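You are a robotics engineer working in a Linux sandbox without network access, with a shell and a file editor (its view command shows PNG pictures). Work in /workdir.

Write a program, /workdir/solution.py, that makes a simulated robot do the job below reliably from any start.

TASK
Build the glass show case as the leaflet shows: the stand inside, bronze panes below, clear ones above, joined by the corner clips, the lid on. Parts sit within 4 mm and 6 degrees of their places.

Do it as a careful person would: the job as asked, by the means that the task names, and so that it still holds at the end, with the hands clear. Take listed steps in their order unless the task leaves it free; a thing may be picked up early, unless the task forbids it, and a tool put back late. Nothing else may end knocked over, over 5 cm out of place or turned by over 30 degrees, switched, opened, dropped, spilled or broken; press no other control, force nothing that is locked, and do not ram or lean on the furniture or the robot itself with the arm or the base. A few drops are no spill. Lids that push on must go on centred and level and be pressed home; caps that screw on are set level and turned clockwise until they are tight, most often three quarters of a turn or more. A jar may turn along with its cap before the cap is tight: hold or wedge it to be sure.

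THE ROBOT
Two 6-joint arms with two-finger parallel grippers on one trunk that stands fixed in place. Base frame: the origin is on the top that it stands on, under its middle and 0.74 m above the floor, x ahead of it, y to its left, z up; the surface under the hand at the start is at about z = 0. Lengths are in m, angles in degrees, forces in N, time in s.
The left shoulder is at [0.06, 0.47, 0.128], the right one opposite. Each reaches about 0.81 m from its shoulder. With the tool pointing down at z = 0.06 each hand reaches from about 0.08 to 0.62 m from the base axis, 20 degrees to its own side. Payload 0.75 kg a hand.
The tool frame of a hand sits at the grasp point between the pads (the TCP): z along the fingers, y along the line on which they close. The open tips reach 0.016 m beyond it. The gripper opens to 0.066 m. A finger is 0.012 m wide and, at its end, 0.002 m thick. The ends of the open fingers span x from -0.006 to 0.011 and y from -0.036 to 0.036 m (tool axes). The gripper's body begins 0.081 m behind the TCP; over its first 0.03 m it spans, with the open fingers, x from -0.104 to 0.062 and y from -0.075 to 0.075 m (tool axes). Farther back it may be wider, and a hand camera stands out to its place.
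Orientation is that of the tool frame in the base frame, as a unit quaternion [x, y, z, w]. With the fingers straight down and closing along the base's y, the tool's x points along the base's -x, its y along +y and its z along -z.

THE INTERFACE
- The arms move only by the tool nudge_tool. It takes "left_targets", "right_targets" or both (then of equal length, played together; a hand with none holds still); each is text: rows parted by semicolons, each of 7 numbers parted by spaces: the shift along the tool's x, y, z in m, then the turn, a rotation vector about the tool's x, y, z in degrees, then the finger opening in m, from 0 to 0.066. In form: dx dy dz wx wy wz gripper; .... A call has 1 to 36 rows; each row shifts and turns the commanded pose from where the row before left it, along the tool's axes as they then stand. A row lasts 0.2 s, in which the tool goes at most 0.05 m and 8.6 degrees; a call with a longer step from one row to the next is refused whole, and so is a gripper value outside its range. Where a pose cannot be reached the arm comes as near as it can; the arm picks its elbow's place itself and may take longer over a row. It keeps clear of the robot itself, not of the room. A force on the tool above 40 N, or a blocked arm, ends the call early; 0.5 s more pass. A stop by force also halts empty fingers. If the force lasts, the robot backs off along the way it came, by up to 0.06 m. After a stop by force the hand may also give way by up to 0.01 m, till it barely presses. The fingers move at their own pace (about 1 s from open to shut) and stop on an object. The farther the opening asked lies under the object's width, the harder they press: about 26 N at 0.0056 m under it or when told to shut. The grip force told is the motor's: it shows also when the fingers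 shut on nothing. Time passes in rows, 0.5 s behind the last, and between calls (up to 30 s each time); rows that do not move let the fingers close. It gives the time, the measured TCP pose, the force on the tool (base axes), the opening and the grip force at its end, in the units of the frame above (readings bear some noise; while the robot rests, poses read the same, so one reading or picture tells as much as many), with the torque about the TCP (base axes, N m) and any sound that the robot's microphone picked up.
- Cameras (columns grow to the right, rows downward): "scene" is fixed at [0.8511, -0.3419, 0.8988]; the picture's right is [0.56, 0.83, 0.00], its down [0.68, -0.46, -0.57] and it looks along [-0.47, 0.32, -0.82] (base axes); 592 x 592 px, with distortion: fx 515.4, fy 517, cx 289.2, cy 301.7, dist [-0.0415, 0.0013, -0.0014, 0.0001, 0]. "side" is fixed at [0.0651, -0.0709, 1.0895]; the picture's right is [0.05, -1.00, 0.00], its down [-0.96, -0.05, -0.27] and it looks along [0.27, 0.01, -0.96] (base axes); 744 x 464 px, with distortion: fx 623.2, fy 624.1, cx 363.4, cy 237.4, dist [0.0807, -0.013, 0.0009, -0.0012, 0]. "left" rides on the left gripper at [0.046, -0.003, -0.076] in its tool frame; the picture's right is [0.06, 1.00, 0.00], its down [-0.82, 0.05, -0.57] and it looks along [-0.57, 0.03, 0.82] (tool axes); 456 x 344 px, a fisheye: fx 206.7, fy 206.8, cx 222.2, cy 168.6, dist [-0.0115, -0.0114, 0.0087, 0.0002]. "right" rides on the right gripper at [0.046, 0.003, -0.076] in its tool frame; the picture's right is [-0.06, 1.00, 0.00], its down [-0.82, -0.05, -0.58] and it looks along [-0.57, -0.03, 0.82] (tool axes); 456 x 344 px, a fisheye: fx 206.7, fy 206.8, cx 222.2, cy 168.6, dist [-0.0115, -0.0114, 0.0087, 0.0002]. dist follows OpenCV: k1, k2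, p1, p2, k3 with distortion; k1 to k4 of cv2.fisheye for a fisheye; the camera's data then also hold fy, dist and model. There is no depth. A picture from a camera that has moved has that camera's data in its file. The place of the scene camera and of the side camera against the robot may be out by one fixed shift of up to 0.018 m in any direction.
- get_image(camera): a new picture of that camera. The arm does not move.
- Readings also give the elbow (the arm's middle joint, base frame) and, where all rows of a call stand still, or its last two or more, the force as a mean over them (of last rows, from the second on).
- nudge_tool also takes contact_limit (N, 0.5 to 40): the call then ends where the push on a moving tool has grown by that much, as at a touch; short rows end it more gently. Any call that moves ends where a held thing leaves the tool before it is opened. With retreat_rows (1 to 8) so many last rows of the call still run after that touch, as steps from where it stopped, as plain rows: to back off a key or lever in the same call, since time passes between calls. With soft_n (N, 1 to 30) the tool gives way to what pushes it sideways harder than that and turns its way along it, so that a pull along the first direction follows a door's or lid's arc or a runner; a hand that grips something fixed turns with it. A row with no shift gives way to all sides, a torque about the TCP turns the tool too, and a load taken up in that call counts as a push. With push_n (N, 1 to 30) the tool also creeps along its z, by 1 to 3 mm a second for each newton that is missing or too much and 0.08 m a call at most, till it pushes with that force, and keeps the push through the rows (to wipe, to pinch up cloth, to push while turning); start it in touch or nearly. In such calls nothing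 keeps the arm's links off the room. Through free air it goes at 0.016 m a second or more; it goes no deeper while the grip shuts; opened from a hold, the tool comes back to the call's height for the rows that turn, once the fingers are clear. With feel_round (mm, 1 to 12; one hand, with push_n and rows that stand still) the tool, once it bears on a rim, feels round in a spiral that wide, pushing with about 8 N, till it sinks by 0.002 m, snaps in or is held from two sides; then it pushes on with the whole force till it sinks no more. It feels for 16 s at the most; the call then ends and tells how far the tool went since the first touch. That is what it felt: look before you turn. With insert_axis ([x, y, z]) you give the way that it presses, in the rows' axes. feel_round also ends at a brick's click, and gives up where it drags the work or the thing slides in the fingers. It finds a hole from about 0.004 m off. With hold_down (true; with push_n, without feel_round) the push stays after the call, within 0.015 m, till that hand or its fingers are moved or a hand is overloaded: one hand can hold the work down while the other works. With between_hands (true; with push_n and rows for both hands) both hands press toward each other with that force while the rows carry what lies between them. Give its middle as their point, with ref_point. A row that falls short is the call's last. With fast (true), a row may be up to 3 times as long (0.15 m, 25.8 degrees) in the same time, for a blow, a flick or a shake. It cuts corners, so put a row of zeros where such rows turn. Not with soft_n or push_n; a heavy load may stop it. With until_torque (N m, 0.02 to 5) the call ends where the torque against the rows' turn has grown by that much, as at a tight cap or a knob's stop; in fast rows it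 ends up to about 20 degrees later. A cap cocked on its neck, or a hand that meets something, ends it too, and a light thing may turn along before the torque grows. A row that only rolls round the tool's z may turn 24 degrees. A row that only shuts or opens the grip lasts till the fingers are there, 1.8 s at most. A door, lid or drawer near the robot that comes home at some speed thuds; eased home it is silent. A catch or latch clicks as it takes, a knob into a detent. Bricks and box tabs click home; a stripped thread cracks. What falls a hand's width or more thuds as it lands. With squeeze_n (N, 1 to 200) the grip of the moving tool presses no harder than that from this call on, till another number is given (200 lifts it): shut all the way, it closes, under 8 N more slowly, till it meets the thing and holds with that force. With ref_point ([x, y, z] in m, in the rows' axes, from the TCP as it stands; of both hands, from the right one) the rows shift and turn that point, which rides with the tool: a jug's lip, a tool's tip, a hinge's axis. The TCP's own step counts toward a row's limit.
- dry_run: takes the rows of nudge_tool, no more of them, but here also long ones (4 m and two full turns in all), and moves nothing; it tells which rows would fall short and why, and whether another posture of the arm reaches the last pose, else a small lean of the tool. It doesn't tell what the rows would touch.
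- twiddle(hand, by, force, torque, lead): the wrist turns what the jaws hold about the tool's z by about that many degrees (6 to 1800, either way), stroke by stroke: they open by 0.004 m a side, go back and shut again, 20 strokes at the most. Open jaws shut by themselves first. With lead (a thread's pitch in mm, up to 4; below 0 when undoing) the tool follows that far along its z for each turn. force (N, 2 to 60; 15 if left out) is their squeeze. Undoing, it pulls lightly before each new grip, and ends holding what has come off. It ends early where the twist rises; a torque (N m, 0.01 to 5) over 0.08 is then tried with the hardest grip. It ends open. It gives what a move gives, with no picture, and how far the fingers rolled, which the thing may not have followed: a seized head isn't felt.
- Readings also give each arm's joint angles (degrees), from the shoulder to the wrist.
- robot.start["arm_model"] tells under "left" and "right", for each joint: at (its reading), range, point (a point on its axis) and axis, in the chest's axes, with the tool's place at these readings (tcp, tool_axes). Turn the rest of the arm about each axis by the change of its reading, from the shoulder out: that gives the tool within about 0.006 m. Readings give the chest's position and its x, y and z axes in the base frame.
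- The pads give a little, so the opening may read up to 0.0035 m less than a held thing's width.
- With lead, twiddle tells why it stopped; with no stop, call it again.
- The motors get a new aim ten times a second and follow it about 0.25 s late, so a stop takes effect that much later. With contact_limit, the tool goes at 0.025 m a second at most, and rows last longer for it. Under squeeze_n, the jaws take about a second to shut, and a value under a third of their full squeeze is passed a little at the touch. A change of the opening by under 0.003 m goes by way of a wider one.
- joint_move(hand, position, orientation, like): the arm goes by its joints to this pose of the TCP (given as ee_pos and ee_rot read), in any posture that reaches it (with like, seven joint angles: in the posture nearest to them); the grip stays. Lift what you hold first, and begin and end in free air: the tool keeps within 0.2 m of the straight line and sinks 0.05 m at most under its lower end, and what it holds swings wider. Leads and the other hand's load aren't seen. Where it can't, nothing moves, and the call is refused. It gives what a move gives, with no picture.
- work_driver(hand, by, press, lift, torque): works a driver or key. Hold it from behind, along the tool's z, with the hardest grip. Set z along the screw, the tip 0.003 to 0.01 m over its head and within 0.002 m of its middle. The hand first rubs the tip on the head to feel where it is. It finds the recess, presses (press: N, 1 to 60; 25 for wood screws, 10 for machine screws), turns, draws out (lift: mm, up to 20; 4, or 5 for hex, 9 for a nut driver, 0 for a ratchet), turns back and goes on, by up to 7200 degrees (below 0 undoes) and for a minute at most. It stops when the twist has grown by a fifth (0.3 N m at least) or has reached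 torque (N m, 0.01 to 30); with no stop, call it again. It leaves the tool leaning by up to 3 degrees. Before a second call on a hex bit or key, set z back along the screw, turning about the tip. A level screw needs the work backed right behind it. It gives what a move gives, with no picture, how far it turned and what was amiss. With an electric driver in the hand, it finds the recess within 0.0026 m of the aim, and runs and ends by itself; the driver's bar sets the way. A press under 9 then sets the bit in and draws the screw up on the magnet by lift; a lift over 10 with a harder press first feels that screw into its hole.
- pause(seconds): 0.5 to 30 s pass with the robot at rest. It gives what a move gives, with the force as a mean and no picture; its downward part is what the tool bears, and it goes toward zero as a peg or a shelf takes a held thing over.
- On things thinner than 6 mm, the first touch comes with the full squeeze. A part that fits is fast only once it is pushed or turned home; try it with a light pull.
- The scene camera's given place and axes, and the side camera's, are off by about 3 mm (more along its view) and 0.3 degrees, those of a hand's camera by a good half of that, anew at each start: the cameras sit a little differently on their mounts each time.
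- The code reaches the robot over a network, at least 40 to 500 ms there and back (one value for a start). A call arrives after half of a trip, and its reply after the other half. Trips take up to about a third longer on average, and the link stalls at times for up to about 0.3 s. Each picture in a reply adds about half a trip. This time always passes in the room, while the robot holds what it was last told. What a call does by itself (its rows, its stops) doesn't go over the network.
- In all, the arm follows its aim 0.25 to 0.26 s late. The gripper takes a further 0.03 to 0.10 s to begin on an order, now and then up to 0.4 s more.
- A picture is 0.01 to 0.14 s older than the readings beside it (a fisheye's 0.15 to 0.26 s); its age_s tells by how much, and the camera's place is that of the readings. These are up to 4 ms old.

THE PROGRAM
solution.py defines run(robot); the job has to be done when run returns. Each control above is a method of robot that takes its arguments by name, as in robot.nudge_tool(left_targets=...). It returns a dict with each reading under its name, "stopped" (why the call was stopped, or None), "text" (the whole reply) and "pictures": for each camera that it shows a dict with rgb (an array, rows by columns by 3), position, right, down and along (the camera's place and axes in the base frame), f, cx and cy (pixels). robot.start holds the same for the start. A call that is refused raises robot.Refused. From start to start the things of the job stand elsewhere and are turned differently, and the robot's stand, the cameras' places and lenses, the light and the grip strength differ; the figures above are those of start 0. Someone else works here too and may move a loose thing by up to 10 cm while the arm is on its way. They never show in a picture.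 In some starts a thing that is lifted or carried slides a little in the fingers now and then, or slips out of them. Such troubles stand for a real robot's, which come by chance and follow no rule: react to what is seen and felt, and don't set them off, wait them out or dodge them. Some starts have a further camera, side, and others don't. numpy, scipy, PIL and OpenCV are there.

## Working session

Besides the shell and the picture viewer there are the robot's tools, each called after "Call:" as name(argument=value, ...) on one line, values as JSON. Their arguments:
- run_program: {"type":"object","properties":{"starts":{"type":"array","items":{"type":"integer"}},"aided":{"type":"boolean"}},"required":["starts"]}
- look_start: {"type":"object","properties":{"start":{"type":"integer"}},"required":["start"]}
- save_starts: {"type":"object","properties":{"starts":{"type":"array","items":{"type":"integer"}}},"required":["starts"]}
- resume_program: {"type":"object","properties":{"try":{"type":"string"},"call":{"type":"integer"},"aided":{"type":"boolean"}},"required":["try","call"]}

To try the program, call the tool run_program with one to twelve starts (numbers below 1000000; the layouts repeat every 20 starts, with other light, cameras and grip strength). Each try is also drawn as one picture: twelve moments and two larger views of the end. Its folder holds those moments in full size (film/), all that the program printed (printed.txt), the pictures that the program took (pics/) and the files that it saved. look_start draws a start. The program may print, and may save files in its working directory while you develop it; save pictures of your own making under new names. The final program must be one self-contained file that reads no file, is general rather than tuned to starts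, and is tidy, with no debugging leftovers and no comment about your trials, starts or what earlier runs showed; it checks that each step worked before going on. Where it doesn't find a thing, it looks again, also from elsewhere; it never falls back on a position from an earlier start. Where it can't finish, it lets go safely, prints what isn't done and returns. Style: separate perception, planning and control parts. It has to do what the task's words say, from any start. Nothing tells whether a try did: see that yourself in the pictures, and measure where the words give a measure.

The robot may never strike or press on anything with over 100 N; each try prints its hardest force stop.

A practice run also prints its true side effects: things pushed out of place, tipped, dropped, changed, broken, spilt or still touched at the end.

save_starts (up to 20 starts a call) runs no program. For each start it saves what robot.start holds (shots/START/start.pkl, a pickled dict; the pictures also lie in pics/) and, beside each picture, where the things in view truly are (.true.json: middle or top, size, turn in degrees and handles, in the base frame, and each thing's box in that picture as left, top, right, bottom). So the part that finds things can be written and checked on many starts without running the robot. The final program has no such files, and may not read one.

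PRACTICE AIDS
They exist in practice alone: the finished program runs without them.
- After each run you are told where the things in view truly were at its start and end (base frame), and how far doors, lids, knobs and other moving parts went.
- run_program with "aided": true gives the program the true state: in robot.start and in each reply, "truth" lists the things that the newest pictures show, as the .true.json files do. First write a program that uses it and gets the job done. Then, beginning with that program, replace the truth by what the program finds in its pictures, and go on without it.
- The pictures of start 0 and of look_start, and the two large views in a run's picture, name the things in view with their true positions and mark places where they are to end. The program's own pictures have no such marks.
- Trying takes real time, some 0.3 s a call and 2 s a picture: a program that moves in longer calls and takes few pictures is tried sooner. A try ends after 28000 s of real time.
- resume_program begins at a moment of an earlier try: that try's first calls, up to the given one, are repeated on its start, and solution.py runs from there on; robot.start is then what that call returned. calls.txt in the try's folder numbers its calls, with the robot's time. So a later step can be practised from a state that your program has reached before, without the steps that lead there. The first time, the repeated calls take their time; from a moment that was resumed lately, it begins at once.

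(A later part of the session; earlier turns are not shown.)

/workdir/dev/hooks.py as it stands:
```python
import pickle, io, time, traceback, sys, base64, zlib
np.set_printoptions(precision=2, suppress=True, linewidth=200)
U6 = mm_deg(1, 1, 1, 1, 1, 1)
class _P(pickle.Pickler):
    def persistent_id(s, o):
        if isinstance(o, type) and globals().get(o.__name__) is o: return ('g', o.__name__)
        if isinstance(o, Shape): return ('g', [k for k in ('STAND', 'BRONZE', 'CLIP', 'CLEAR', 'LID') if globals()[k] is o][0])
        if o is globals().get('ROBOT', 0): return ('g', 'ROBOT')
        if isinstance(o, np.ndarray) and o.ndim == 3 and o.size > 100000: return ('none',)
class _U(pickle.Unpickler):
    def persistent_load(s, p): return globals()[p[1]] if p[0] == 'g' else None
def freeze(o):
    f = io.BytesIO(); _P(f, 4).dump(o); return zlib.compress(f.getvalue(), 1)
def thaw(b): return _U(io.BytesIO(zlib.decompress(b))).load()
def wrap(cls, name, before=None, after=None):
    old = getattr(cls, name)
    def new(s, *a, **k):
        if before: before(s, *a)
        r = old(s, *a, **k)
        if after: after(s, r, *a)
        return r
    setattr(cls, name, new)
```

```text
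truly, at the end (base frame, m): display stand middle [0.255, -0.05, 0.061], turned 53.0 degrees; case lid middle [0.367, -0.446, 0.037], turned -91.0 degrees; bronze pane middle [0.316, -0.05, 0.082], turned 0.0 degrees; clear pane middle [0.26, -0.229, 0.07], turned -90.0 degrees; corner clip middle [0.232, 0.335, 0.031], turned 116.0 degrees; bronze pane middle [0.255, 0.011, 0.082], turned -180.0 degrees; clear pane middle [0.302, -0.227, 0.07], turned -90.0 degrees; corner clip middle [0.221, 0.228, 0.031], turned 106.0 degrees; bronze pane middle [0.194, -0.05, 0.082], turned -90.0 degrees; clear pane middle [0.344, -0.225, 0.07], turned -90.0 degrees; corner clip middle [0.327, 0.349, 0.031], turned 77.0 degrees; bronze pane middle [0.255, -0.111, 0.082], turned 0.0 degrees; clear pane middle [0.386, -0.225, 0.07], turned -90.0 degrees; corner clip middle [0.365, 0.225, 0.031], turned 116.0 degrees; show case leaflet middle [0.562, -0.393, 0.133], turned -90.0 degrees; case plinth middle [0.255, -0.05, 0.029], turned -90.0 degrees
28 DROPPLAN ('bronze pane', (0, 1, 2, 3), 'clip')
62 DROPPED bronze pane row 6
Setback: the bronze pane slipped out of the right hand.
76 PANESEARCH 6 0.70 at -2.4 90.6 44.7 tilt 81 err -0.4 -0.4 0.7 truetilt 93
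76 SCOOP left cost 2.9 pad -31.3 114.5 49.7 slant 40 grip 18.0 0.0 99.0
82 SALVAGED
116 DROPPED bronze pane row 11
Setback: the bronze pane slipped out of the right hand.
130 PANESEARCH 6 0.68 at 5.3 -77.7 49.5 tilt 56 err 0.3 -0.7 0.5 truetilt 124
130 SCOOP left cost 2.5 pad -32.4 -50.5 72.7 slant 15 grip 36.0 0.0 94.0
137 SALVAGED
175 DROPPED bronze pane row 6
Setback: the bronze pane slipped out of the right hand.
189 PANESEARCH 6 0.42 at 237.8 -81.2 174.4 tilt 18 err 176.8 -81.2 92.4 truetilt 90
189 SCOOP right cost 1.2 pad 217.9 -62.2 199.9 slant 15 grip 0.0 0.0 94.0
Setback: the bronze pane is not where it was.
203 PANESEARCH 6 0.75 at -16.3 95.4 107.7 tilt 51 err -16.3 34.4 25.7 truetilt 180
203 SCOOP right cost 1.9 pad -37.3 61.1 140.7 slant 15 grip -36.0 0.0 94.0
Setback: the fingers missed the bronze pane.
225 PANESEARCH 6 none
237 PANESEARCH 6 0.57 at 13.3 133.4 41.0 tilt 84 err 0.3 -0.6 1.0 truetilt 89
237 SCOOP left cost 2.5 pad -14.5 129.1 47.0 slant 40 grip 0.0 0.0 94.0
247 SALVAGED
300 DROPPED bronze pane row 5
Setback: the bronze pane slipped out of the right hand.
314 PANESEARCH 6 0.41 at -103.7 205.7 58.8 tilt 37 err -103.7 144.7 -23.2 truetilt 180
314 SCOOP left cost 0.9 pad -80.5 206.2 90.8 slant 0 grip 0.0 0.0 94.0
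Setback: the fingers missed the bronze pane.
335 PANESEARCH 6 none
347 PANESEARCH 6 0.39 at -25.9 123.8 65.3 tilt 49 err -25.9 62.8 -16.7 truetilt 180
347 SCOOP left cost 1.0 pad -25.5 153.2 91.7 slant 0 grip 0.0 0.0 94.0
Setback: the fingers missed the bronze pane.
369 PANESEARCH 6 0.80 at 159.7 13.0 18.6 tilt 90 err -0.3 -0.0 0.6 truetilt 90
369 DRAG right 10.6 10.6
Setback: the bronze pane had to be slid to where it can be taken.
385 PANESEARCH 6 0.49 at 193.8 179.4 63.6 tilt 4 err 23.8 154.4 45.6 truetilt 90
385 SCOOP left cost 0.9 pad 191.5 177.3 103.0 slant 0 grip 0.0 0.0 94.0
Setback: the fingers missed the bronze pane.
407 PANESEARCH 6 0.90 at 170.4 24.6 18.0 tilt 90 err 0.4 -0.4 -0.0 truetilt 90
407 SCOOP left cost 6.0 pad 208.7 51.3 29.8 slant 40 grip -36.0 0.0 99.0
415 SALVAGED
Giving up: dev stop.
Not built in: 4 x clip, 4 x clear pane, 1 x lid.
calls 443 real 4010 in calls 1558

start 518: the program ran to its end; ended at 1710 s after 473 calls; force stops 0; side effects: none; picture: runs/027_start518/film.png
truly, at the start (base frame, m): display stand middle [0.488, 0.284, 0.034], turned 33.0 degrees; case lid middle [0.357, -0.432, 0.037], turned -9.0 degrees; bronze pane middle [0.26, 0.125, 0.07], turned -90.0 degrees; clear pane middle [0.26, -0.225, 0.07], turned -90.0 degrees; corner clip middle [0.291, 0.329, 0.031], turned -70.0 degrees; bronze pane middle [0.302, 0.125, 0.07], turned -90.0 degrees; clear pane middle [0.302, -0.225, 0.07], turned -90.0 degrees; corner clip middle [0.245, 0.24, 0.031], turned -100.0 degrees; bronze pane middle [0.344, 0.125, 0.07], turned -90.0 degrees; clear pane middle [0.344, -0.225, 0.07], turned -90.0 degrees; corner clip middle [0.35, 0.272, 0.031], turned -75.0 degrees; bronze pane middle [0.386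, 0.125, 0.07], turned -90.0 degrees; clear pane middle [0.386, -0.225, 0.07], turned -90.0 degrees; corner clip middle [0.356, 0.218, 0.031], turned -65.0 degrees; case plinth middle [0.255, -0.05, 0.029], turned -90.0 degrees; show case job board middle [0.285, -0.05, 0.016], turned -90.0 degrees
truly, at the end (base frame, m): display stand middle [0.256, -0.05, 0.061], turned -27.0 degrees; case lid middle [0.357, -0.432, 0.037], turned -9.0 degrees; bronze pane middle [0.118, -0.056, 0.018], turned -90.0 degrees; clear pane middle [0.26, -0.225, 0.07], turned -90.0 degrees; corner clip middle [0.291, 0.329, 0.031], turned -70.0 degrees; bronze pane middle [0.316, -0.05, 0.082], turned 90.0 degrees; clear pane middle [0.302, -0.225, 0.07], turned -90.0 degrees; corner clip middle [0.245, 0.24, 0.031], turned -100.0 degrees; bronze pane middle [0.538, 0.149, 0.003], turned -95.0 degrees; clear pane middle [0.344, -0.225, 0.07], turned -90.0 degrees; corner clip middle [0.35, 0.272, 0.031], turned -75.0 degrees; bronze pane middle [0.255, 0.011, 0.082], turned -180.0 degrees; clear pane middle [0.386, -0.225, 0.07], turned -90.0 degrees; corner clip middle [0.356, 0.218, 0.031], turned -65.0 degrees; show case leaflet middle [0.563, -0.377, 0.133], turned -91.0 degrees; case plinth middle [0.255, -0.05, 0.029], turned -90.0 degrees
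NO SALVAGE
267 NO SALVAGE
Setback: there is no way to move the bronze pane.
279 PANESEARCH 6 0.73 at -134.8 -5.8 17.7 tilt 75 err 2.2 0.2 -0.3 truetilt 74
279 NO SALVAGE
279 NO SALVAGE
Setback: there is no way to move the bronze pane.
291 PANESEARCH 6 0.88 at 283.5 198.7 3.2 tilt 90 err 0.5 -0.3 0.2 truetilt 90
291 NO SALVAGE
291 NO SALVAGE
Setback: there is no way to move the bronze pane.
303 PANESEARCH 6 none
315 PANESEARCH 6 0.65 at -136.6 -6.1 17.5 tilt 74 err 0.4 -0.1 -0.5 truetilt 74
315 NO SALVAGE
315 NO SALVAGE
Setback: there is no way to move the bronze pane.
327 PANESEARCH 6 0.87 at 283.4 199.1 3.5 tilt 90 err 0.4 0.1 0.5 truetilt 90
327 NO SALVAGE
327 NO SALVAGE
Setback: there is no way to move the bronze pane.
339 PANESEARCH 6 0.83 at -134.9 -6.7 19.2 tilt 75 err 2.1 -0.7 1.2 truetilt 74
339 NO SALVAGE
339 NO SALVAGE
Setback: there is no way to move the bronze pane.
351 PANESEARCH 6 0.87 at 283.5 199.4 3.7 tilt 90 err 0.5 0.4 0.7 truetilt 90
351 NO SALVAGE
351 NO SALVAGE
Setback: there is no way to move the bronze pane.
363 PANESEARCH 6 0.71 at -136.8 -6.2 17.9 tilt 74 err 0.2 -0.2 -0.1 truetilt 74
363 NO SALVAGE
363 NO SALVAGE
Setback: there is no way to move the bronze pane.
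375 PANESEARCH 6 0.89 at 283.4 198.9 3.3 tilt 90 err 0.4 -0.1 0.3 truetilt 90
375 NO SALVAGE
375 NO SALVAGE
Setback: there is no way to move the bronze pane.
387 PANESEARCH 6 0.75 at -136.6 -6.0 17.7 tilt 73 err 0.4 0.0 -0.3 truetilt 74
387 NO SALVAGE
387 NO SALVAGE
Setback: there is no way to move the bronze pane.
399 PANESEARCH 6 0.87 at 283.2 199.0 3.3 tilt 90 err 0.2 -0.0 0.3 truetilt 90
399 NO SALVAGE
399 NO SALVAGE
Setback: there is no way to move the bronze pane.
411 PANESEARCH 6 none
423 PANESEARCH 6 0.74 at -134.8 -8.1 20.7 tilt 74 err 2.2 -2.1 2.7 truetilt 74
423 NO SALVAGE
423 NO SALVAGE
Setback: there is no way to move the bronze pane.
435 PANESEARCH 6 0.88 at 283.5 198.8 3.0 tilt 90 err 0.5 -0.2 0.0 truetilt 90
435 NO SALVAGE
435 NO SALVAGE
Setback: there is no way to move the bronze pane.
447 PANESEARCH 6 none
459 PANESEARCH 6 0.66 at -134.4 -6.4 19.6 tilt 72 err 2.6 -0.4 1.6 truetilt 74
459 NO SALVAGE
459 NO SALVAGE
Setback: there is no way to move the bronze pane.
471 PANESEARCH 6 0.87 at 283.3 198.9 3.0 tilt 90 err 0.3 -0.1 0.0 truetilt 90
471 NO SALVAGE
471 NO SALVAGE
Setback: there is no way to move the bronze pane.
Giving up: too many steps have failed.
Not built in: 2 x bronze pane, 4 x clip, 4 x clear pane, 1 x lid.
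calls 473 real 4893 in calls 1551

start 519: the program ran to its end; ended at 969 s after 338 calls; force stops 0; side effects: none; picture: runs/027_start519/film.png
truly, at the start (base frame, m): display stand middle [0.47, 0.348, 0.034], turned -51.0 degrees; case lid middle [0.292, -0.464, 0.037], turned 142.0 degrees; bronze pane middle [0.26, 0.125, 0.07], turned -90.0 degrees; clear pane middle [0.26, -0.225, 0.07], turned -90.0 degrees; corner clip middle [0.214, 0.33, 0.031], turned -32.0 degrees; bronze pane middle [0.302, 0.125, 0.07], turned -90.0 degrees; clear pane middle [0.302, -0.225, 0.07], turned -90.0 degrees; corner clip middle [0.292, 0.225, 0.031], turned -80.0 degrees; bronze pane middle [0.344, 0.125, 0.07], turned -90.0 degrees; clear pane middle [0.344, -0.225, 0.07], turned -90.0 degrees; corner clip middle [0.314, 0.408, 0.016], turned -70.0 degrees; bronze pane middle [0.386, 0.125, 0.07], turned -90.0 degrees; clear pane middle [0.386, -0.225, 0.07], turned -90.0 degrees; corner clip middle [0.335, 0.245, 0.031], turned -180.0 degrees; case plinth middle [0.255, -0.05, 0.029], turned -90.0 degrees; show case job board middle [0.285, -0.05, 0.016], turned -90.0 degrees
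truly, at the end (base frame, m): display stand middle [0.254, -0.049, 0.061], turned -37.0 degrees; case lid middle [0.292, -0.464, 0.037], turned 142.0 degrees; bronze pane middle [0.255, 0.012, 0.082], turned 180.0 degrees; clear pane middle [0.26, -0.225, 0.07], turned -90.0 degrees; corner clip middle [0.214, 0.33, 0.031], turned -32.0 degrees; bronze pane middle [0.254, -0.11, 0.082], turned 180.0 degrees; clear pane middle [0.302, -0.225, 0.07], turned -90.0 degrees; corner clip middle [0.295, 0.243, 0.031], turned -94.0 degrees; bronze pane middle [0.316, -0.049, 0.082], turned -90.0 degrees; clear pane middle [0.344, -0.225, 0.07], turned -90.0 degrees; corner clip middle [0.314, 0.408, 0.016], turned -70.0 degrees; bronze pane middle [0.194, -0.049, 0.082], turned -90.0 degrees; clear pane middle [0.386, -0.225, 0.07], turned -90.0 degrees; corner clip middle [0.335, 0.245, 0.031], turned -180.0 degrees; show case leaflet middle [0.561, -0.401, 0.133], turned -90.0 degrees; case plinth middle [0.255, -0.049, 0.029], turned -90.0 degrees
28 DROPPLAN ('bronze pane', (0, 1, 2, 3), 'clip')
58 DROPPED bronze pane row 10
Setback: the bronze pane slipped out of the right hand.
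72 PANESEARCH 6 0.66 at -68.1 60.8 47.5 tilt 85 err -2.1 1.8 1.5 truetilt 90
72 SCOOP left cost 2.2 pad -102.8 75.2 50.0 slant 30 grip 18.0 0.0 94.0
79 SALVAGED
118 DROPPED bronze pane row 10
Setback: the bronze pane slipped out of the right hand.
132 PANESEARCH 6 0.58 at 129.1 175.2 85.0 tilt 0 err -1.9 0.2 15.0 truetilt 0
132 SCOOP left cost 1.3 pad 125.1 175.1 122.3 slant 15 grip 0.0 0.0 94.0
138 SALVAGED
173 DROPPED bronze pane row 3
Setback: the bronze pane slipped out of the right hand.
187 PANESEARCH 6 0.83 at -37.1 222.0 29.1 tilt 78 err -0.1 0.0 1.1 truetilt 90
187 SCOOP left cost 2.8 pad -2.1 257.4 44.8 slant 30 grip -36.0 0.0 99.0
196 SALVAGED
Setback: the fingers missed the bronze pane.
244 PANESEARCH 6 0.67 at 99.5 156.3 33.7 tilt 89 err 0.5 -0.7 -0.3 truetilt 90
244 SCOOP right cost 4.0 pad 135.7 126.6 45.3 slant 40 grip 36.0 0.0 99.0
250 SALVAGED
251 DROPPED bronze pane row 11
Setback: the bronze pane slipped out of the right hand.
266 PANESEARCH 6 0.63 at -3.4 104.9 95.1 tilt 47 err -3.4 42.9 13.1 truetilt 180
266 SCOOP left cost 1.7 pad -36.8 120.8 88.3 slant 30 grip -18.0 0.0 94.0
Setback: the bronze pane is not where it was.
282 PANESEARCH 6 0.58 at 0.2 61.4 97.6 tilt 1 err 0.2 -0.6 15.6 truetilt 180
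282 NO SALVAGE
Setback: there is no way to move the bronze pane.
294 PANESEARCH 6 0.73 at -25.6 -48.6 89.8 tilt 36 err -0.6 0.4 -0.2 truetilt 36
294 SCOOP right cost 1.1 pad -6.8 -49.8 122.2 slant 15 grip 0.0 0.0 94.0
302 SALVAGED
Giving up: dev stop.
Not built in: 4 x clip, 4 x clear pane, 1 x lid.
calls 338 real 2942 in calls 1065

start 524: the program ran to its end; ended at 2256 s after 591 calls; force stops 0; side effects: none; picture: runs/027_start524/film.png
truly, at the start (base frame, m): display stand middle [0.443, 0.265, 0.049], turned 168.0 degrees; case lid middle [0.29, -0.473, 0.036], turned -127.0 degrees; bronze pane middle [0.26, 0.125, 0.07], turned -90.0 degrees; clear pane middle [0.26, -0.225, 0.07], turned -90.0 degrees; corner clip middle [0.318, 0.399, 0.016], turned -166.0 degrees; bronze pane middle [0.302, 0.125, 0.07], turned -90.0 degrees; clear pane middle [0.302, -0.225, 0.07], turned -90.0 degrees; corner clip middle [0.229, 0.248, 0.031], turned -92.0 degrees; bronze pane middle [0.344, 0.125, 0.07], turned -90.0 degrees; clear pane middle [0.344, -0.225, 0.07], turned -90.0 degrees; corner clip middle [0.336, 0.339, 0.031], turned 29.0 degrees; bronze pane middle [0.386, 0.125, 0.07], turned -90.0 degrees; clear pane middle [0.386, -0.225, 0.07], turned -90.0 degrees; corner clip middle [0.34, 0.235, 0.031], turned -44.0 degrees; show case leaflet middle [0.561, -0.398, 0.133], turned -90.0 degrees; case plinth middle [0.255, -0.05, 0.029], turned -90.0 degrees
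truly, at the end (base frame, m): display stand middle [0.256, -0.05, 0.061], turned -42.0 degrees; case lid middle [0.303, -0.526, 0.031], turned -126.0 degrees; bronze pane middle [0.194, -0.05, 0.082], turned -90.0 degrees; clear pane middle [0.26, -0.225, 0.07], turned -90.0 degrees; corner clip middle [0.318, 0.399, 0.016], turned -166.0 degrees; bronze pane middle [0.354, 0.195, 0.028], turned 87.0 degrees; clear pane middle [0.302, -0.225, 0.07], turned -90.0 degrees; corner clip middle [0.229, 0.248, 0.031], turned -92.0 degrees; bronze pane middle [0.399, 0.071, 0.031], turned -106.0 degrees; clear pane middle [0.344, -0.225, 0.07], turned -90.0 degrees; corner clip middle [0.336, 0.339, 0.031], turned 29.0 degrees; bronze pane middle [0.255, 0.011, 0.082], turned 0.0 degrees; clear pane middle [0.386, -0.225, 0.07], turned -90.0 degrees; corner clip middle [0.362, 0.261, 0.031], turned 24.0 degrees; show case leaflet middle [0.561, -0.398, 0.133], turned -90.0 degrees; case plinth middle [0.255, -0.05, 0.029], turned -90.0 degrees
 err 0.9 0.2 0.4 truetilt 91
336 NO SALVAGE
Setback: there is no way to move the bronze pane.
349 PANESEARCH 6 none
361 PANESEARCH 6 0.77 at 99.6 245.2 28.8 tilt 80 err 0.6 0.2 0.8 truetilt 91
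361 NO SALVAGE
Setback: there is no way to move the bronze pane.
373 PANESEARCH 6 0.72 at 99.6 245.4 29.0 tilt 79 err 0.6 0.4 1.0 truetilt 91
373 NO SALVAGE
Setback: there is no way to move the bronze pane.
385 PANESEARCH 6 none
397 PANESEARCH 6 none
409 PANESEARCH 6 0.70 at 100.0 245.5 29.2 tilt 79 err 1.0 0.5 1.2 truetilt 91
409 NO SALVAGE
Setback: there is no way to move the bronze pane.
421 PANESEARCH 6 0.78 at 99.7 245.0 28.7 tilt 79 err 0.7 0.0 0.7 truetilt 91
421 NO SALVAGE
Setback: there is no way to move the bronze pane.
433 PANESEARCH 6 0.72 at 99.9 245.5 28.6 tilt 79 err 0.9 0.5 0.6 truetilt 91
433 NO SALVAGE
Setback: there is no way to move the bronze pane.
445 PANESEARCH 6 none
457 PANESEARCH 6 0.71 at 99.9 245.5 28.7 tilt 79 err 0.9 0.5 0.7 truetilt 91
457 NO SALVAGE
Setback: there is no way to move the bronze pane.
469 PANESEARCH 6 0.76 at 100.1 245.3 28.2 tilt 80 err 1.1 0.3 0.2 truetilt 91
469 NO SALVAGE
Setback: there is no way to move the bronze pane.
481 PANESEARCH 6 0.73 at 99.8 245.4 28.7 tilt 79 err 0.8 0.4 0.7 truetilt 91
481 NO SALVAGE
Setback: there is no way to move the bronze pane.
493 PANESEARCH 6 0.70 at 99.8 245.4 28.6 tilt 79 err 0.8 0.4 0.6 truetilt 91
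493 NO SALVAGE
Setback: there is no way to move the bronze pane.
505 PANESEARCH 6 0.76 at 100.0 245.3 28.3 tilt 80 err 1.0 0.3 0.3 truetilt 91
505 NO SALVAGE
Setback: there is no way to move the bronze pane.
517 PANESEARCH 6 0.72 at 99.8 245.5 28.6 tilt 79 err 0.8 0.5 0.6 truetilt 91
517 NO SALVAGE
Setback: there is no way to move the bronze pane.
529 PANESEARCH 6 0.70 at 99.8 245.4 28.5 tilt 80 err 0.8 0.4 0.5 truetilt 91
529 NO SALVAGE
Setback: there is no way to move the bronze pane.
541 PANESEARCH 6 0.75 at 100.0 245.3 28.2 tilt 80 err 1.0 0.3 0.2 truetilt 91
541 NO SALVAGE
Setback: there is no way to move the bronze pane.
553 PANESEARCH 6 0.71 at 99.7 245.5 28.9 tilt 79 err 0.7 0.5 0.9 truetilt 91
553 NO SALVAGE
Setback: there is no way to move the bronze pane.
565 PANESEARCH 6 none
577 PANESEARCH 6 none
589 PANESEARCH 6 0.64 at 100.1 245.4 29.5 tilt 79 err 1.1 0.4 1.5 truetilt 91
589 NO SALVAGE
Setback: there is no way to move the bronze pane.
Giving up: too many steps have failed.
Not built in: 1 x bronze pane, 4 x clip, 4 x clear pane, 1 x lid.
calls 591 real 5843 in calls 1964
```

```bash
cd /workdir; du -sh runs/027_*; ls runs/027_start503; cat dev/lib.py; cat dev/logger.py | head -80; cat dev/t22.py
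```

```text
245M	runs/027_start503
32M	runs/027_start505
335M	runs/027_start507
242M	runs/027_start509
265M	runs/027_start511
218M	runs/027_start513
132M	runs/027_start514
241M	runs/027_start515
147M	runs/027_start516
239M	runs/027_start518
102M	runs/027_start519
318M	runs/027_start524
calls.txt
film
film.png
log.pkl
pics
printed.txt
snaps.pkl
solution.py
trace.txt
import os; os.environ["OMP_NUM_THREADS"]="1"; os.environ["OPENBLAS_NUM_THREADS"]="1"
import glob,pickle,time,sys
for f in sorted(glob.glob('/workdir/src/*.py')): exec(compile(open(f).read(),f,'exec'))
exec(open('/workdir/dev/hooks.py').read())
def save(name,imgs,cols=2):
    h=max(i.shape[0] for i in imgs);w=max(i.shape[1] for i in imgs);rows=(len(imgs)+cols-1)//cols
    W=np.zeros((rows*h,cols*w,3),np.uint8)
    for k,i in enumerate(imgs): W[k//cols*h:k//cols*h+i.shape[0],k%cols*w:k%cols*w+i.shape[1]]=i
    cv2.imwrite(name,W[...,::-1])
def show(view,fit=None,scale=2,gamma=.7,crop=None,pts=None):
    img=cv2.resize((255*(view.rgb.clip(0,255)/255)**gamma).astype(np.uint8),None,fx=scale,fy=scale,interpolation=cv2.INTER_CUBIC)
    def dot(u,col):
        u=(u+.5)*scale-.5
        if np.abs(u).max()<5000: cv2.circle(img,(int(u[0]*16),int(u[1]*16)),14 if scale>1.5 else 9,col,-1,cv2.LINE_AA,4)
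    if fit is not None:
        k=0
        for p in fit.probes:
            n=len(p.points)
            if p.view is view:
                mv=(fit.offsets-fit.misses)[k:k+n,0]; hit=(fit.strengths*np.exp(-.5*(fit.misses/.9)**2))[k:k+n].max(1,initial=0)
                for u,h in zip(p.pixels+mv[:,None]*p.normals,hit): dot(u,(0,80,255) if h>.4 else (255,0,0))
            k+=n
    if pts is not None:
        for u in view.project(pts): dot(u,(255,0,255))
    if crop is not None:
        x0,y0,x1,y1=[int(c*scale) for c in crop]; img=img[max(y0,0):y1,max(x0,0):x1]
    return img
def tool_of(r,h): return frame(Rotation.from_quat(r[h+'_ee_rot']).as_matrix(),r[h+'_ee_pos'])

def load(run):
    run=rundir(run)
    L=pickle.load(open(run+'/log.pkl','rb'))
    for n,k,r,t in L:
        for p in (r.get('pictures') or {}).values(): p['rgb']=cv2.imdecode(p['rgb'],-1)
    return L
def rectify(v,T,us,vs,step,grid,gamma=.5):
    a,b=np.meshgrid(np.arange(*us,step),np.arange(*vs,step));u=v.project(apply(T,np.stack([a,b,a*0],-1)*MM))
    im=(255*(v.colours(u,v.rgb).clip(0,255)/255)**gamma*v.inside(u,0)[...,None]).astype(np.uint8)
    for g in range(-2000,2000,grid):
        if us[0]<=g<us[1]: c=int((g-us[0])/step);im[::4,c]=(255,0,0);cv2.putText(im,str(g),(c+1,10),0,.35,(255,0,0))
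        if vs[0]<=g<vs[1]: c=int((g-vs[0])/step);im[c,::4]=(255,0,0);cv2.putText(im,str(g),(0,c-1),0,.35,(255,0,0))
    return im

import json
def rundir(run):
    if isinstance(run,str) and ':' in run: return '/workdir/runs/%03d_start%s'%(int(run.split(':')[0]),run.split(':')[1])
    return sorted(glob.glob('/workdir/runs/%03d_*'%run))[0] if not isinstance(run,str) else run
def snaps(run): return pickle.load(open(rundir(run)+'/snaps.pkl','rb'))
class Replay:
    def __init__(s,L,i=0): s.L,s.i,s.start=L,i,L[0][2]
    def get_image(s,camera):
        s.i+=1;assert s.L[s.i][0]=='get_image',s.L[s.i][0];return s.L[s.i][2]
def refill(v,L):
    c=L[v.index][1]['camera'];w=View(L[v.index][2]['pictures'][c],v.gains if hasattr(v,'gains') else white_balance(start_of(3)['pictures'][c]));v.rgb,v.smooth=w.rgb,w.smooth;return v
FITS=[]
wrap(Fit,'__init__',None,lambda s,*a:(FITS.append(s),FITS.__delitem__(slice(0,-20))))
def start_of(n): return pickle.load(open(f'/workdir/shots/{n}/start.pkl','rb'))
def truth_of(n): return [t for f in glob.glob(f'/workdir/shots/{n}/pics/*.true.json') for t in json.load(open(f))['things']]

wrap(Sight,'find_camera',None,lambda s,r,h,v,n:setattr(v,'located',r))
def _calstate(s,d):
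    s.__dict__.update(d)
    if 'lessons' not in d:
        I=np.linalg.inv(s.covariance);w,V=np.linalg.eigh(I-np.eye(24));A=(V*np.sqrt(w.clip(1e-6))).T
        s.lessons=list(np.c_[A,np.linalg.solve(A.T,I@s.x)].reshape(4,6,25));s.TOO_ODD=1e9
Calibration.__setstate__=_calstate
def _pack(r):
    r = dict(r)
    if r.get('pictures'):
        r['pictures'] = {c: dict(p, rgb=cv2.imencode('.png', np.asarray(p['rgb']))[1]) for c, p in r['pictures'].items()}
    return r
class Logged:
    def __init__(s, robot):
        s._r = robot; s.start = robot.start; s.Refused = robot.Refused; s.log = [('start', {}, _pack(robot.start), 0)]; s.truth = robot.start.get('truth') or []
        s.snaps = []; s.lines = []; s.t0 = time.time()
    def __getattr__(s, name):
        def call(**kw):
            t = time.time(); r = getattr(s._r, name)(**kw); s.log.append((name, kw, _pack(r), time.time() - t))
            if r.get('truth'): s.truth = r['truth']
            return r
        return call
    def save(s):
        pickle.dump(s.log, open('log.pkl', 'wb')); pickle.dump(s.snaps, open('snaps.pkl', 'wb')); open('trace.txt', 'w').write('\n'.join(s.lines) + '\n')
def say(*a, loud=False):
    line = '%d ' % (len(ROBOT.log) - 1) + ' '.join(str(x) for x in a); ROBOT.lines.append(line)
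    if loud: print(line)
def snap(tag, *o): ROBOT.snaps.append((tag, len(ROBOT.log) - 1, freeze(o)))
def r1(v): return ' '.join('%.1f' % x for x in np.ravel(v))
def _looked(s, v, hand):
    v.index = len(ROBOT.log) - 1
    if not v.located: say('  unlocated', hand.side)
def _found(s, r, hand, v, noise):
    v.located = r
    if r and noise[0] > 2 * MM: say('  RELOCATED', hand.side, loud=True)
wrap(Sight, 'find_camera', None, _found)
def _measured(s, r, views, guesses, *a):
    for p, f in r.items():
        ref = guesses[p][0]
        say('   meas', p.shape.name, 'sup %.2f n %d' % (f.support, f.count), 'd', r1(motion_of(inverse(ref) @ f.pose) / U6))
def _surveyed(s, seat, hand, place):
    p = hand.part
    say('  survey keys', ' | '.join(r1(k) for k in (apply(inverse(seat) @ p.pose, p.shape.keys) - p.shape.keys) / MM), 'rot', r1(motion_of(inverse(seat) @ p.pose)[3:] / DEG), 'seat', r1(offset(place, seat) / U6), 'w %.1f' % (hand.width / MM))
def _fetch(s, part, hand, grip):
    tool = part.pose @ grip.tool
    say('FETCH', part.shape.name, hand.side, 'from', r1(part.pose[:3, 3] / MM), 'rest', part.rest() if part.shape.rests else '-', 'lean %.0f' % np.degrees(np.arccos(-tool[2, 2].clip(-1, 1))), 't %.0f' % (time.time() - ROBOT.t0))
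def _deliver(s, part, t):
    say('DELIVER', t.hand.side, 'to', r1(t.goal[:3, 3] / MM), 'final' if t.final else 'regrip', 'cost %.1f' % t.cost, 'lean %.0f' % np.degrees(np.arccos(-(t.goal @ t.grip.tool)[2, 2].clip(-1, 1))))
def _held(s, r, hand, *a):
    say('   hold', r1(motion_of(shift(*-PAD) @ hand.hold @ hand.grip.tool @ shift(*PAD)) / U6))
wrap(Builder, 'deliver', _deliver)
wrap(Builder, 'measure_held', None, _held)
wrap(Search, 'judge', None, lambda s, r, *a: say('   judged', s.shape.name, '%.2f' % r[0], r1(r[1][:3, 3] / MM)))
wrap(Builder, 'check', None, lambda s, r, p: say('CHECKED', p.shape.name, r1(offset(p.place, p.pose) / U6)))
wrap(Builder, 'explore', None, lambda s, r: say('EXPLORED', ' | '.join(p.shape.name + ' ' + r1(p.pose[:3, 3] / MM) for p in s.world.parts[8:])))
wrap(Sight, 'look', lambda s, *a: snap('look', s, *a), _looked)
wrap(Sight, 'measure', lambda s, *a: snap('measure', s, *a), _measured)
wrap(Builder, 'survey', None, _surveyed)
wrap(Builder, 'fetch', _fetch)
for _n in ('advance', 'insert', 'let_go', 'pass_over', 'true_up', 'recover', 'search', 'finish'): wrap(Builder, _n, (lambda n: lambda s, *a: (snap(n, s, *a), say(n) if n != 'advance' else 0))(_n))
def _lined(s, r, tool, pts, tol):
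    g = s.nearest(tool, pts); st = np.where(np.arange(6) == 1, g, s.joints)
    say('   lined', ' | '.join(r1(m) for m in s.misses(tool, pts, st)[:2] / MM), 'rot', r1(offset(s.model.tool(st), tool)[3:] / DEG))
wrap(Hand, 'line_up', None, _lined)
wrap(Hand, 'play', None, lambda s, r, path, free: say('   moved', s.side[0], len(path), 'off', r1(offset(s.model.tool(path[-1]), s.tool()) / U6), '' if free else 'contact'))
wrap(Hand, 'stroke', None, lambda s, r, h, p: say('   stroked, above aim by %.1f' % ((apply(s.tool(), p)[2] - h) / MM), 'at', r1(apply(s.tool(), p) / MM)))
wrap(Builder, 'enter', lambda s, *a: snap('enter', s, *a), lambda s, r, *a: say('  ENTERED' if r else '  FAILED'))
wrap(Builder, 'watch', None, lambda s, r, h, pose, *a: say('  watcher at', r1((s.other(h).model.camera(s.other(h).joints)[:3, 3] - pose[:3, 3]) / MM)))
_ti = Trouble.__init__
def _tinit(s, *a):
    _ti(s, *a)
    if 'ROBOT' in globals(): say('TROUBLE', *a)
Trouble.__init__ = _tinit
_run = run
def run(robot):
    global ROBOT
    ROBOT = r = Logged(robot); t = time.time()
    try: _run(r)
    except Exception: traceback.print_exc(file=sys.stdout, limit=-4)
    finally:
        r.save(); print('calls', len(r.log) - 1, 'real %.0f in calls %.0f' % (time.time() - t, sum(l[3] for l in r.log)))
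_sop = slide_of_pane
def slide_of_pane(view, hand):
    r = _sop(view, hand); say("  slide", r / MM, loud=r > 0); return r
exec(open('dev/lib.py').read())
def _ps(s,d): s.__dict__.update({'fallen':False,**d})
Part.__setstate__=_ps
L=load('26:493');S={i:b for tag,i,b in snaps('26:493') if tag=='look'}
V=[]
for i in range(61,73,2):
    ROBOT=Replay(L,i-1);sight,hand=thaw(S[i-1]);v=sight.look(hand);V.append(v)
spot=sight.world.forgotten[0].pose[:2,3]
t=time.time()
wrap(Sight,'measure',None,lambda s,r,*a:[print('meas %.2f %d'%(f.support,f.count),apply(f.pose,(0,0,.0545))/MM,f.pose[:3,1]) for f in r.values()])
find_missing(sight,V,spot);print(time.time()-t)
p=sight.world.parts[-1];print(p.fallen,p.pose)
sal=Salvage(sight.world,sight.hands,p);A=sal.approaches(p.pose);print(len(A),time.time()-t)
def desc(w):
    tool=w.edge@w.scoop.tool
    return '%.1f %s pad %s z %s open %.0f grip %s joints %s'%(w.cost,w.hand.side,(apply(tool,PAD)/MM).round(),tool[:3,2],w.scoop.opening/MM,(apply(w.scoop.grip.tool,PAD)/MM).round(),np.degrees(w.hand.model.solve(tool)).round())
for w in A[:10]: print(desc(w))
r=sal.rescue(p.pose);print(desc(r),offset(r.edge@r.scoop.tool,r.way_out)/MM,time.time()-t)
pickle.dump(freeze((sight,p)),open('dev/f493.pkl','wb'))
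```

```bash
cd /workdir; cat src/30_tracker.py
```

```text
# ======================================================================================
# Perception: pictures, and fitting edge models to them
# ======================================================================================

WHITE, GREY, TAN, GREEN, BROWN, BRASS, AMBER, AQUA = np.array(
    [(0.08, 0.06), (0.17, 0.07), (0.44, 0.18), (0.01, 0.45), (0.45, -0.05), (1.1, 0.75), (0.9, 0.12), (-0.2, 0.8)])
TINT_AXES = np.array([(1, -1.25), (0, 2.5), (-1, -1.25)], np.float32)


def tints(colours):
    """How warm and how green colours are, whatever the light and shade."""
    return np.log(colours + 10) @ TINT_AXES


def white_balance(picture):
    """The gains on red, green and blue that give a camera's tan board and green table their usual tints."""
    colours = cv2.blur(np.asarray(picture["rgb"])[..., :3].astype(np.float32), (3, 3))[::2, ::2].reshape(-1, 3)
    found, edges = tints(colours[colours.max(1) < 240]), np.arange(-0.255, 0.26, 0.01)
    tan, green = (cv2.GaussianBlur(np.histogram2d(*(found - tint).T, [edges, edges])[0], (0, 0), 2.5) for tint in (TAN, GREEN))
    casts = corners(edges[:-1] + 0.005, edges[:-1] + 0.005)
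    scores = np.log(tan + 0.2).ravel() + np.log(green + 0.2).ravel() - ((casts / (0.2, 0.1)) ** 2).sum(1) / 2
    return np.exp(-casts[scores.argmax()] @ np.linalg.pinv(TINT_AXES)).astype(np.float32)


def cue(tint=WHITE, leaving=0.0, brighter=0.0, anyhow=0.0):
    """What marks an edge on the way outward: the colour leaves a tint, gets brighter, or changes anyhow."""
    return np.r_[tint, leaving, brighter, anyhow]


ANY, BRIGHTER = cue(anyhow=1), cue(brighter=1)


class View:
    """One picture, with its lens, the camera's pose in the case frame and what blocks its sight."""

    def __init__(self, picture, gains=None):
        self.gains = white_balance(picture) if gains is None else gains
        self.rgb = (np.asarray(picture["rgb"])[..., :3] + np.float32(10)) * self.gains - 10
        self.smooth = cv2.GaussianBlur(self.rgb, (0, 0), 0.6)
        self.size = np.array(self.rgb.shape[1::-1])
        self.focal = np.array([picture["f"], picture.get("fy", picture["f"])], float)
        self.centre = np.array([picture["cx"], picture["cy"]], float)
        self.dist = np.r_[np.asarray(picture.get("dist", []), float), np.zeros(5)]
        self.fisheye = picture.get("model") == "fisheye"
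        left, _, right = np.linalg.svd(np.array([picture["right"], picture["down"], picture["along"]], float).T)
        self.read_pose = frame(left @ right, picture["position"])
        self.pose = self.read_pose
        self.spread = self.hand = self.blockers = None

    def project(self, points, pose=None):
        pose = self.pose if pose is None else pose
        local = (points - pose[:3, 3]) @ pose[:3, :3]
        k = self.dist
        if self.fisheye:
            radius = np.hypot(local[..., 0], local[..., 1]) + 1e-12
            angle = np.arctan2(radius, local[..., 2])
            a2 = np.minimum(angle ** 2, 1.5)
            bent = angle * (1 + a2 * (k[0] + a2 * (k[1] + a2 * (k[2] + a2 * k[3]))))
            flat = local[..., :2] * (bent / radius)[..., None]
        else:
            x, y = np.moveaxis(local[..., :2] / np.maximum(local[..., 2:], 1e-3), -1, 0)
            r2 = np.minimum(x * x + y * y, 1.5)
            gain = 1 + r2 * (k[0] + r2 * (k[1] + r2 * k[4]))
            flat = np.stack([x * gain + 2 * k[2] * x * y + k[3] * (r2 + 2 * x * x),
                             y * gain + 2 * k[3] * x * y + k[2] * (r2 + 2 * y * y)], -1)
        return flat * self.focal + self.centre

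    def rays(self, pixels):
        """Unit lines of sight through pixels, in the case frame."""
        flat = (np.asarray(pixels, float) - self.centre) / self.focal
        bent = np.linalg.norm(flat, axis=-1) + 1e-12
        k, true = self.dist, bent
        for _ in range(5):
            a2 = np.minimum(true ** 2, 1.5)
            higher = k[2] + a2 * k[3] if self.fisheye else k[4]
            true = bent / (1 + a2 * (k[0] + a2 * (k[1] + a2 * higher)))
        angle = true if self.fisheye else np.arctan(true)
        local = np.concatenate([flat * (np.sin(angle) / bent)[..., None], np.cos(angle)[..., None]], -1)
        return local @ self.pose[:3, :3].T

    def inside(self, pixels, margin=4):
        good = ((pixels >= margin) & (pixels <= self.size - 1 - margin)).all(-1)
        if self.fisheye:
            good &= np.linalg.norm(pixels - self.centre, axis=-1) < 0.49 * self.size[0] - margin
        return good

    def sees(self, points, hiders=None, pose=None):
        """Which points are in the picture and hidden neither by the robot nor by the hiders."""
        pose = self.pose if pose is None else pose
        good = self.inside(self.project(points, pose))
        if self.blockers is not None:
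            good[good] = ~self.blockers.hides(np.zeros(3), apply(inverse(pose), points[good]), 1.2 * MM)
        if hiders is not None:
            good[good] = ~hiders.hides(pose[:3, 3], points[good], -0.35 * MM)
        return good

    def doubt(self, spread, distance):
        """By how many pixels things at that distance may be off, for a spread of the camera's pose."""
        return self.focal[0] * np.sqrt((spread[:3] ** 2).sum() / distance ** 2 + (spread[3:] ** 2).sum())

    def eye(self, camera, pose, spacing=3.5):
        return Eye(apply(inverse(pose), camera[:3, 3]), spacing / self.focal[0])

    def information(self, camera, shape, pose, hiders):
        """How well a picture from that camera pose would fix a shape's pose, along the shape's own axes."""
        eye = self.eye(camera, pose, 7)
        marks = shape.marks(eye)
        marks = marks[self.sees(apply(pose, marks.points), hiders, camera)]
        sight = marks.points - eye.point
        across = unit(np.cross(marks.tangents, sight)) * self.focal[0] / np.linalg.norm(sight, axis=1, keepdims=True)
        rows = np.einsum("ni,nij->nj", across, swing(marks.points))
        return 0.4 * (rows.T * marks.weights) @ rows

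    def colours(self, pixels, image=None):
        image = self.smooth if image is None else image
        flat = np.asarray(pixels, np.float32).reshape(-1, 2)
        count = len(flat)
        grid = np.zeros((count // 1000 + 1, 1000, 2), np.float32)
        grid.reshape(-1, 2)[:count] = flat
        values = cv2.remap(image, grid, None, cv2.INTER_LINEAR, borderMode=cv2.BORDER_REPLICATE)
        return values.reshape(-1, *image.shape[2:])[:count].reshape(*np.shape(pixels)[:-1], *image.shape[2:])


class Marks:
    """Points on a shape's edges, each with the change of colour expected on crossing it outward."""

    def __init__(self, points, tangents, outward, contrast, weights):
        count = len(points)
        self.points, self.tangents, self.outward = (np.broadcast_to(v, (count, 3)) for v in (points, tangents, outward))
        self.contrast, self.weights = np.broadcast_to(contrast, (count, len(ANY))), np.broadcast_to(weights, count)

    def fields(self):
        return self.points, self.tangents, self.outward, self.contrast, self.weights

    def __getitem__(self, chosen):
        return Marks(*(field[chosen] for field in self.fields()))

    def __add__(self, other):
        return Marks(*map(np.concatenate, zip(self.fields(), other.fields())))


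class Eye:
    """A camera's place in a shape's frame; it lays marks on edges, evenly spread as it sees them."""

    def __init__(self, point, spacing):
        self.point, self.spacing = point, spacing

    def lines(self, ends, outward=EZ, contrast=ANY, weights=1.0):
        ends = np.reshape(ends, (-1, 2, 3))
        sight = ends - self.point
        swept = np.arccos(np.clip(unit(sight).prod(1).sum(1), -1, 1))
        counts = np.rint(swept / self.spacing).astype(int)
        line = np.repeat(np.arange(len(ends)), counts)
        angle = (np.arange(len(line)) - (np.cumsum(counts) - counts)[line] + 0.5) / counts[line] * swept[line]
        shares = np.linalg.norm(sight, axis=2)[line, ::-1] * np.sin(np.c_[swept[line] - angle, angle])
        marks = Marks(ends[:, 0], unit(ends[:, 1] - ends[:, 0]), outward, contrast, weights)[line]
        marks.points = np.einsum("ne,nei->ni", shares, ends[line]) / shares.sum(1, keepdims=True)
        return marks

    def circle(self, radius, height, contrast=ANY, weight=1.0):
        count = 2 * np.pi * radius / np.linalg.norm(self.point - height * EZ) / self.spacing
        points = ring(radius, height, int(np.clip(count, 8, 80)))
        outward = unit(points * (1, 1, 0))
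        return Marks(points, np.cross(EZ, outward), outward, contrast, weight)

    def outline(self, marks, body, creases=0.0):
        """Those of the marks that have the body on one side only; with a weight for creases, also those seen on its surface."""
        sight = marks.points - self.point
        across = unit(np.cross(marks.tangents, sight))
        one, other = (body.hides(self.point, self.point + 3 * (sight + side * 0.45 * MM * across)) for side in (1, -1))
        marks.outward = across * np.where(one, -1, 1)[:, None]
        if not creases:
            return marks[one != other]
        inner = marks[one & other & ~body.hides(self.point, marks.points, -0.35 * MM)]
        return marks[one != other] + Marks(inner.points, inner.tangents, inner.outward, ANY, creases)


class Probe:
    """The edges found in a picture across one shape's marks."""

    PEAKS = 4

    def __init__(self, view, shape, camera, pose, swell, hiders, reach):
        self.view = view
        marks = shape.marks(view.eye(camera, pose))
        marks = marks[view.sees(apply(pose, marks.points), hiders, camera)]
        self.points, self.weights = marks.points, marks.weights
        self.pixels, along, out = (view.project(apply(pose, marks.points + 0.1 * MM * step), camera)
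                                   for step in (0, marks.tangents, marks.outward))
        along = unit(along - self.pixels)
        normals = along[:, ::-1] * (1, -1)
        self.normals = normals * np.where(((out - self.pixels) * normals).sum(1) < 0, -1, 1)[:, None]
        self.pixels = self.pixels + swell * self.normals
        self.offsets, self.strengths = self.find_edges(along, marks.contrast, reach)

    def find_edges(self, along, contrast, reach):
        steps = np.arange(-reach - 2, reach + 3)
        line = self.pixels[:, None] + steps[:, None] * self.normals[:, None]
        profile = sum(self.view.colours(line + side * along[:, None]) for side in (-1.3, 0, 1.3)) / 3
        strangeness = np.linalg.norm(tints(profile) - contrast[:, None, :2], axis=-1)
        slope = (profile[:, 2:] - profile[:, :-2]) / 2
        light = np.exp(np.log((profile[:, 2:] + profile[:, :-2]) / 2 + 10).mean(-1))
        by_tint = (strangeness[:, 2:] - strangeness[:, :-2]) / 2 * light ** 2 / maximum_filter1d(light, 7)
        changes = np.stack([by_tint, slope.mean(-1), np.sqrt((slope ** 2).mean(-1))], -1)
        response = (changes * contrast[:, None, 2:]).sum(-1) * self.view.inside(line[:, 1:-1], 2)
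        before, middle, after = response[:, :-2], response[:, 1:-1], response[:, 2:]
        level = np.where((middle > before) & (middle >= after) & (middle > 0), middle / (light[:, 1:-1] + 20), 0)
        places = steps[2:-2] + (before - after) / np.minimum(before - 2 * middle + after, -1e-6) / 2
        best = np.argsort(-level, axis=1)[:, :self.PEAKS + reach // 8]
        level = np.take_along_axis(level, best, 1)
        return np.clip(np.take_along_axis(places, best, 1), -99, 99), level ** 2 / (level ** 2 + 0.045 ** 2)

    def travel(self, camera, pose, swell):
        """How far the marks move across their edges when camera and shape take these poses."""
        return ((self.view.project(apply(pose, self.points), camera) - self.pixels) * self.normals).sum(1) + swell


Sighting = collections.namedtuple("Sighting", "view shape camera pose swell", defaults=(np.eye(4), 0))


class Fit:
    """Finds the parameters x (a priori standard normal) for which shapes lie on the edges in pictures.

    layout(x) lists sightings: a shape in a view, the poses of camera and shape, and by how many pixels blur swells
    the shape. hiders(x) is the body that may hide marks.
    """

    CLUTTER = 0.15
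    TRUST = 0.3

    def __init__(self, layout, size, hiders, reaches=(8, 3), tries=1500):
        self.x = np.zeros(size)
        for index, reach in enumerate(reaches):
            body = hiders(self.x)
            self.probes = [Probe(*sighting, body, reach) for sighting in layout(self.x)]
            self.offsets, self.strengths, self.weights = (
                np.concatenate([getattr(probe, name) for probe in self.probes])
                for name in ("offsets", "strengths", "weights"))
            self.slopes = np.stack([
                np.concatenate([probe.travel(*sighting[2:]) for probe, sighting in zip(self.probes, layout(self.x + step))]) / 0.01
                for step in 0.01 * np.eye(size)], 1)
            widths = [w for w in (8.0, 4.0, 2.5) if w < reach / 3] + [1.5, 1.1, 0.8, 0.7, 0.7]
            seeds = self.seeds(tries, reach, widths[0]) if index == 0 and tries else np.zeros((1, size))
            step = self.climb(seeds, widths)
            self.misses = self.offsets - (self.slopes @ step)[:, None]
            self.x = self.x + step
        self.covariance = np.linalg.inv(self.information + np.eye(size))

    def seeds(self, tries, reach, width):
        """The most promising of many steps drawn from the prior."""
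        grid = np.arange(-reach - 4, reach + 5)
        table = (self.strengths[..., None] * np.exp(-0.5 * ((self.offsets[..., None] - grid) / width) ** 2)).sum(1)
        table = (self.weights[:, None] * np.log(self.CLUTTER + np.minimum(table, 1))).astype(np.float32)
        random = np.random.default_rng(0)
        steps = random.normal(size=(tries, len(self.x))) * random.uniform(0.3, 1.4, (tries, 1))
        steps[0] = 0
        some = slice(None, None, len(table) // 400 + 1)
        cells = np.clip(np.rint(steps @ self.slopes[some].T).astype(int) - grid[0], 0, len(grid) - 1)
        scores = table[some][np.arange(cells.shape[1]), cells].sum(1)
        return steps[np.r_[0, np.argsort(-scores)[:11]]]

    def climb(self, steps, widths):
        """Improves each step while narrowing what counts as a hit; gives the best one."""
        for width in np.repeat(widths, 2):
            misses = self.offsets - (steps @ self.slopes.T)[..., None]
            hits = self.strengths * np.exp(-0.5 * (misses / width) ** 2)
            total = hits.sum(-1)
            scores = self.TRUST * np.log(self.CLUTTER + np.minimum(total, 1)) @ self.weights
            scores -= 0.5 * ((self.x + steps) ** 2).sum(1)
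            share = self.TRUST * self.weights / (self.CLUTTER + total) / width ** 2
            information = (self.slopes.T * (share * total)[:, None]) @ self.slopes
            pull = (share * (hits * misses).sum(-1)) @ self.slopes - self.x - steps
            steps = steps + np.linalg.solve(information + np.eye(len(self.x)), pull[..., None])[..., 0]
        best = scores.argmax()
        self.information, self.score = information[best], scores[best]
        return steps[best]

    def support(self, chosen=None):
        """The share of the chosen probes' marks that lie on an edge, and the number of these marks."""
        ends = np.cumsum([len(probe.points) for probe in self.probes])
        owner = np.searchsorted(ends, np.arange(ends[-1]), side="right")
        taken = self.weights * (1 if chosen is None else np.isin(owner, chosen))
        hit = (self.strengths * np.exp(-0.5 * (self.misses / 0.9) ** 2)).max(1, initial=0)
        return (taken @ hit) / (taken.sum() + 1e-9), taken.sum()
```

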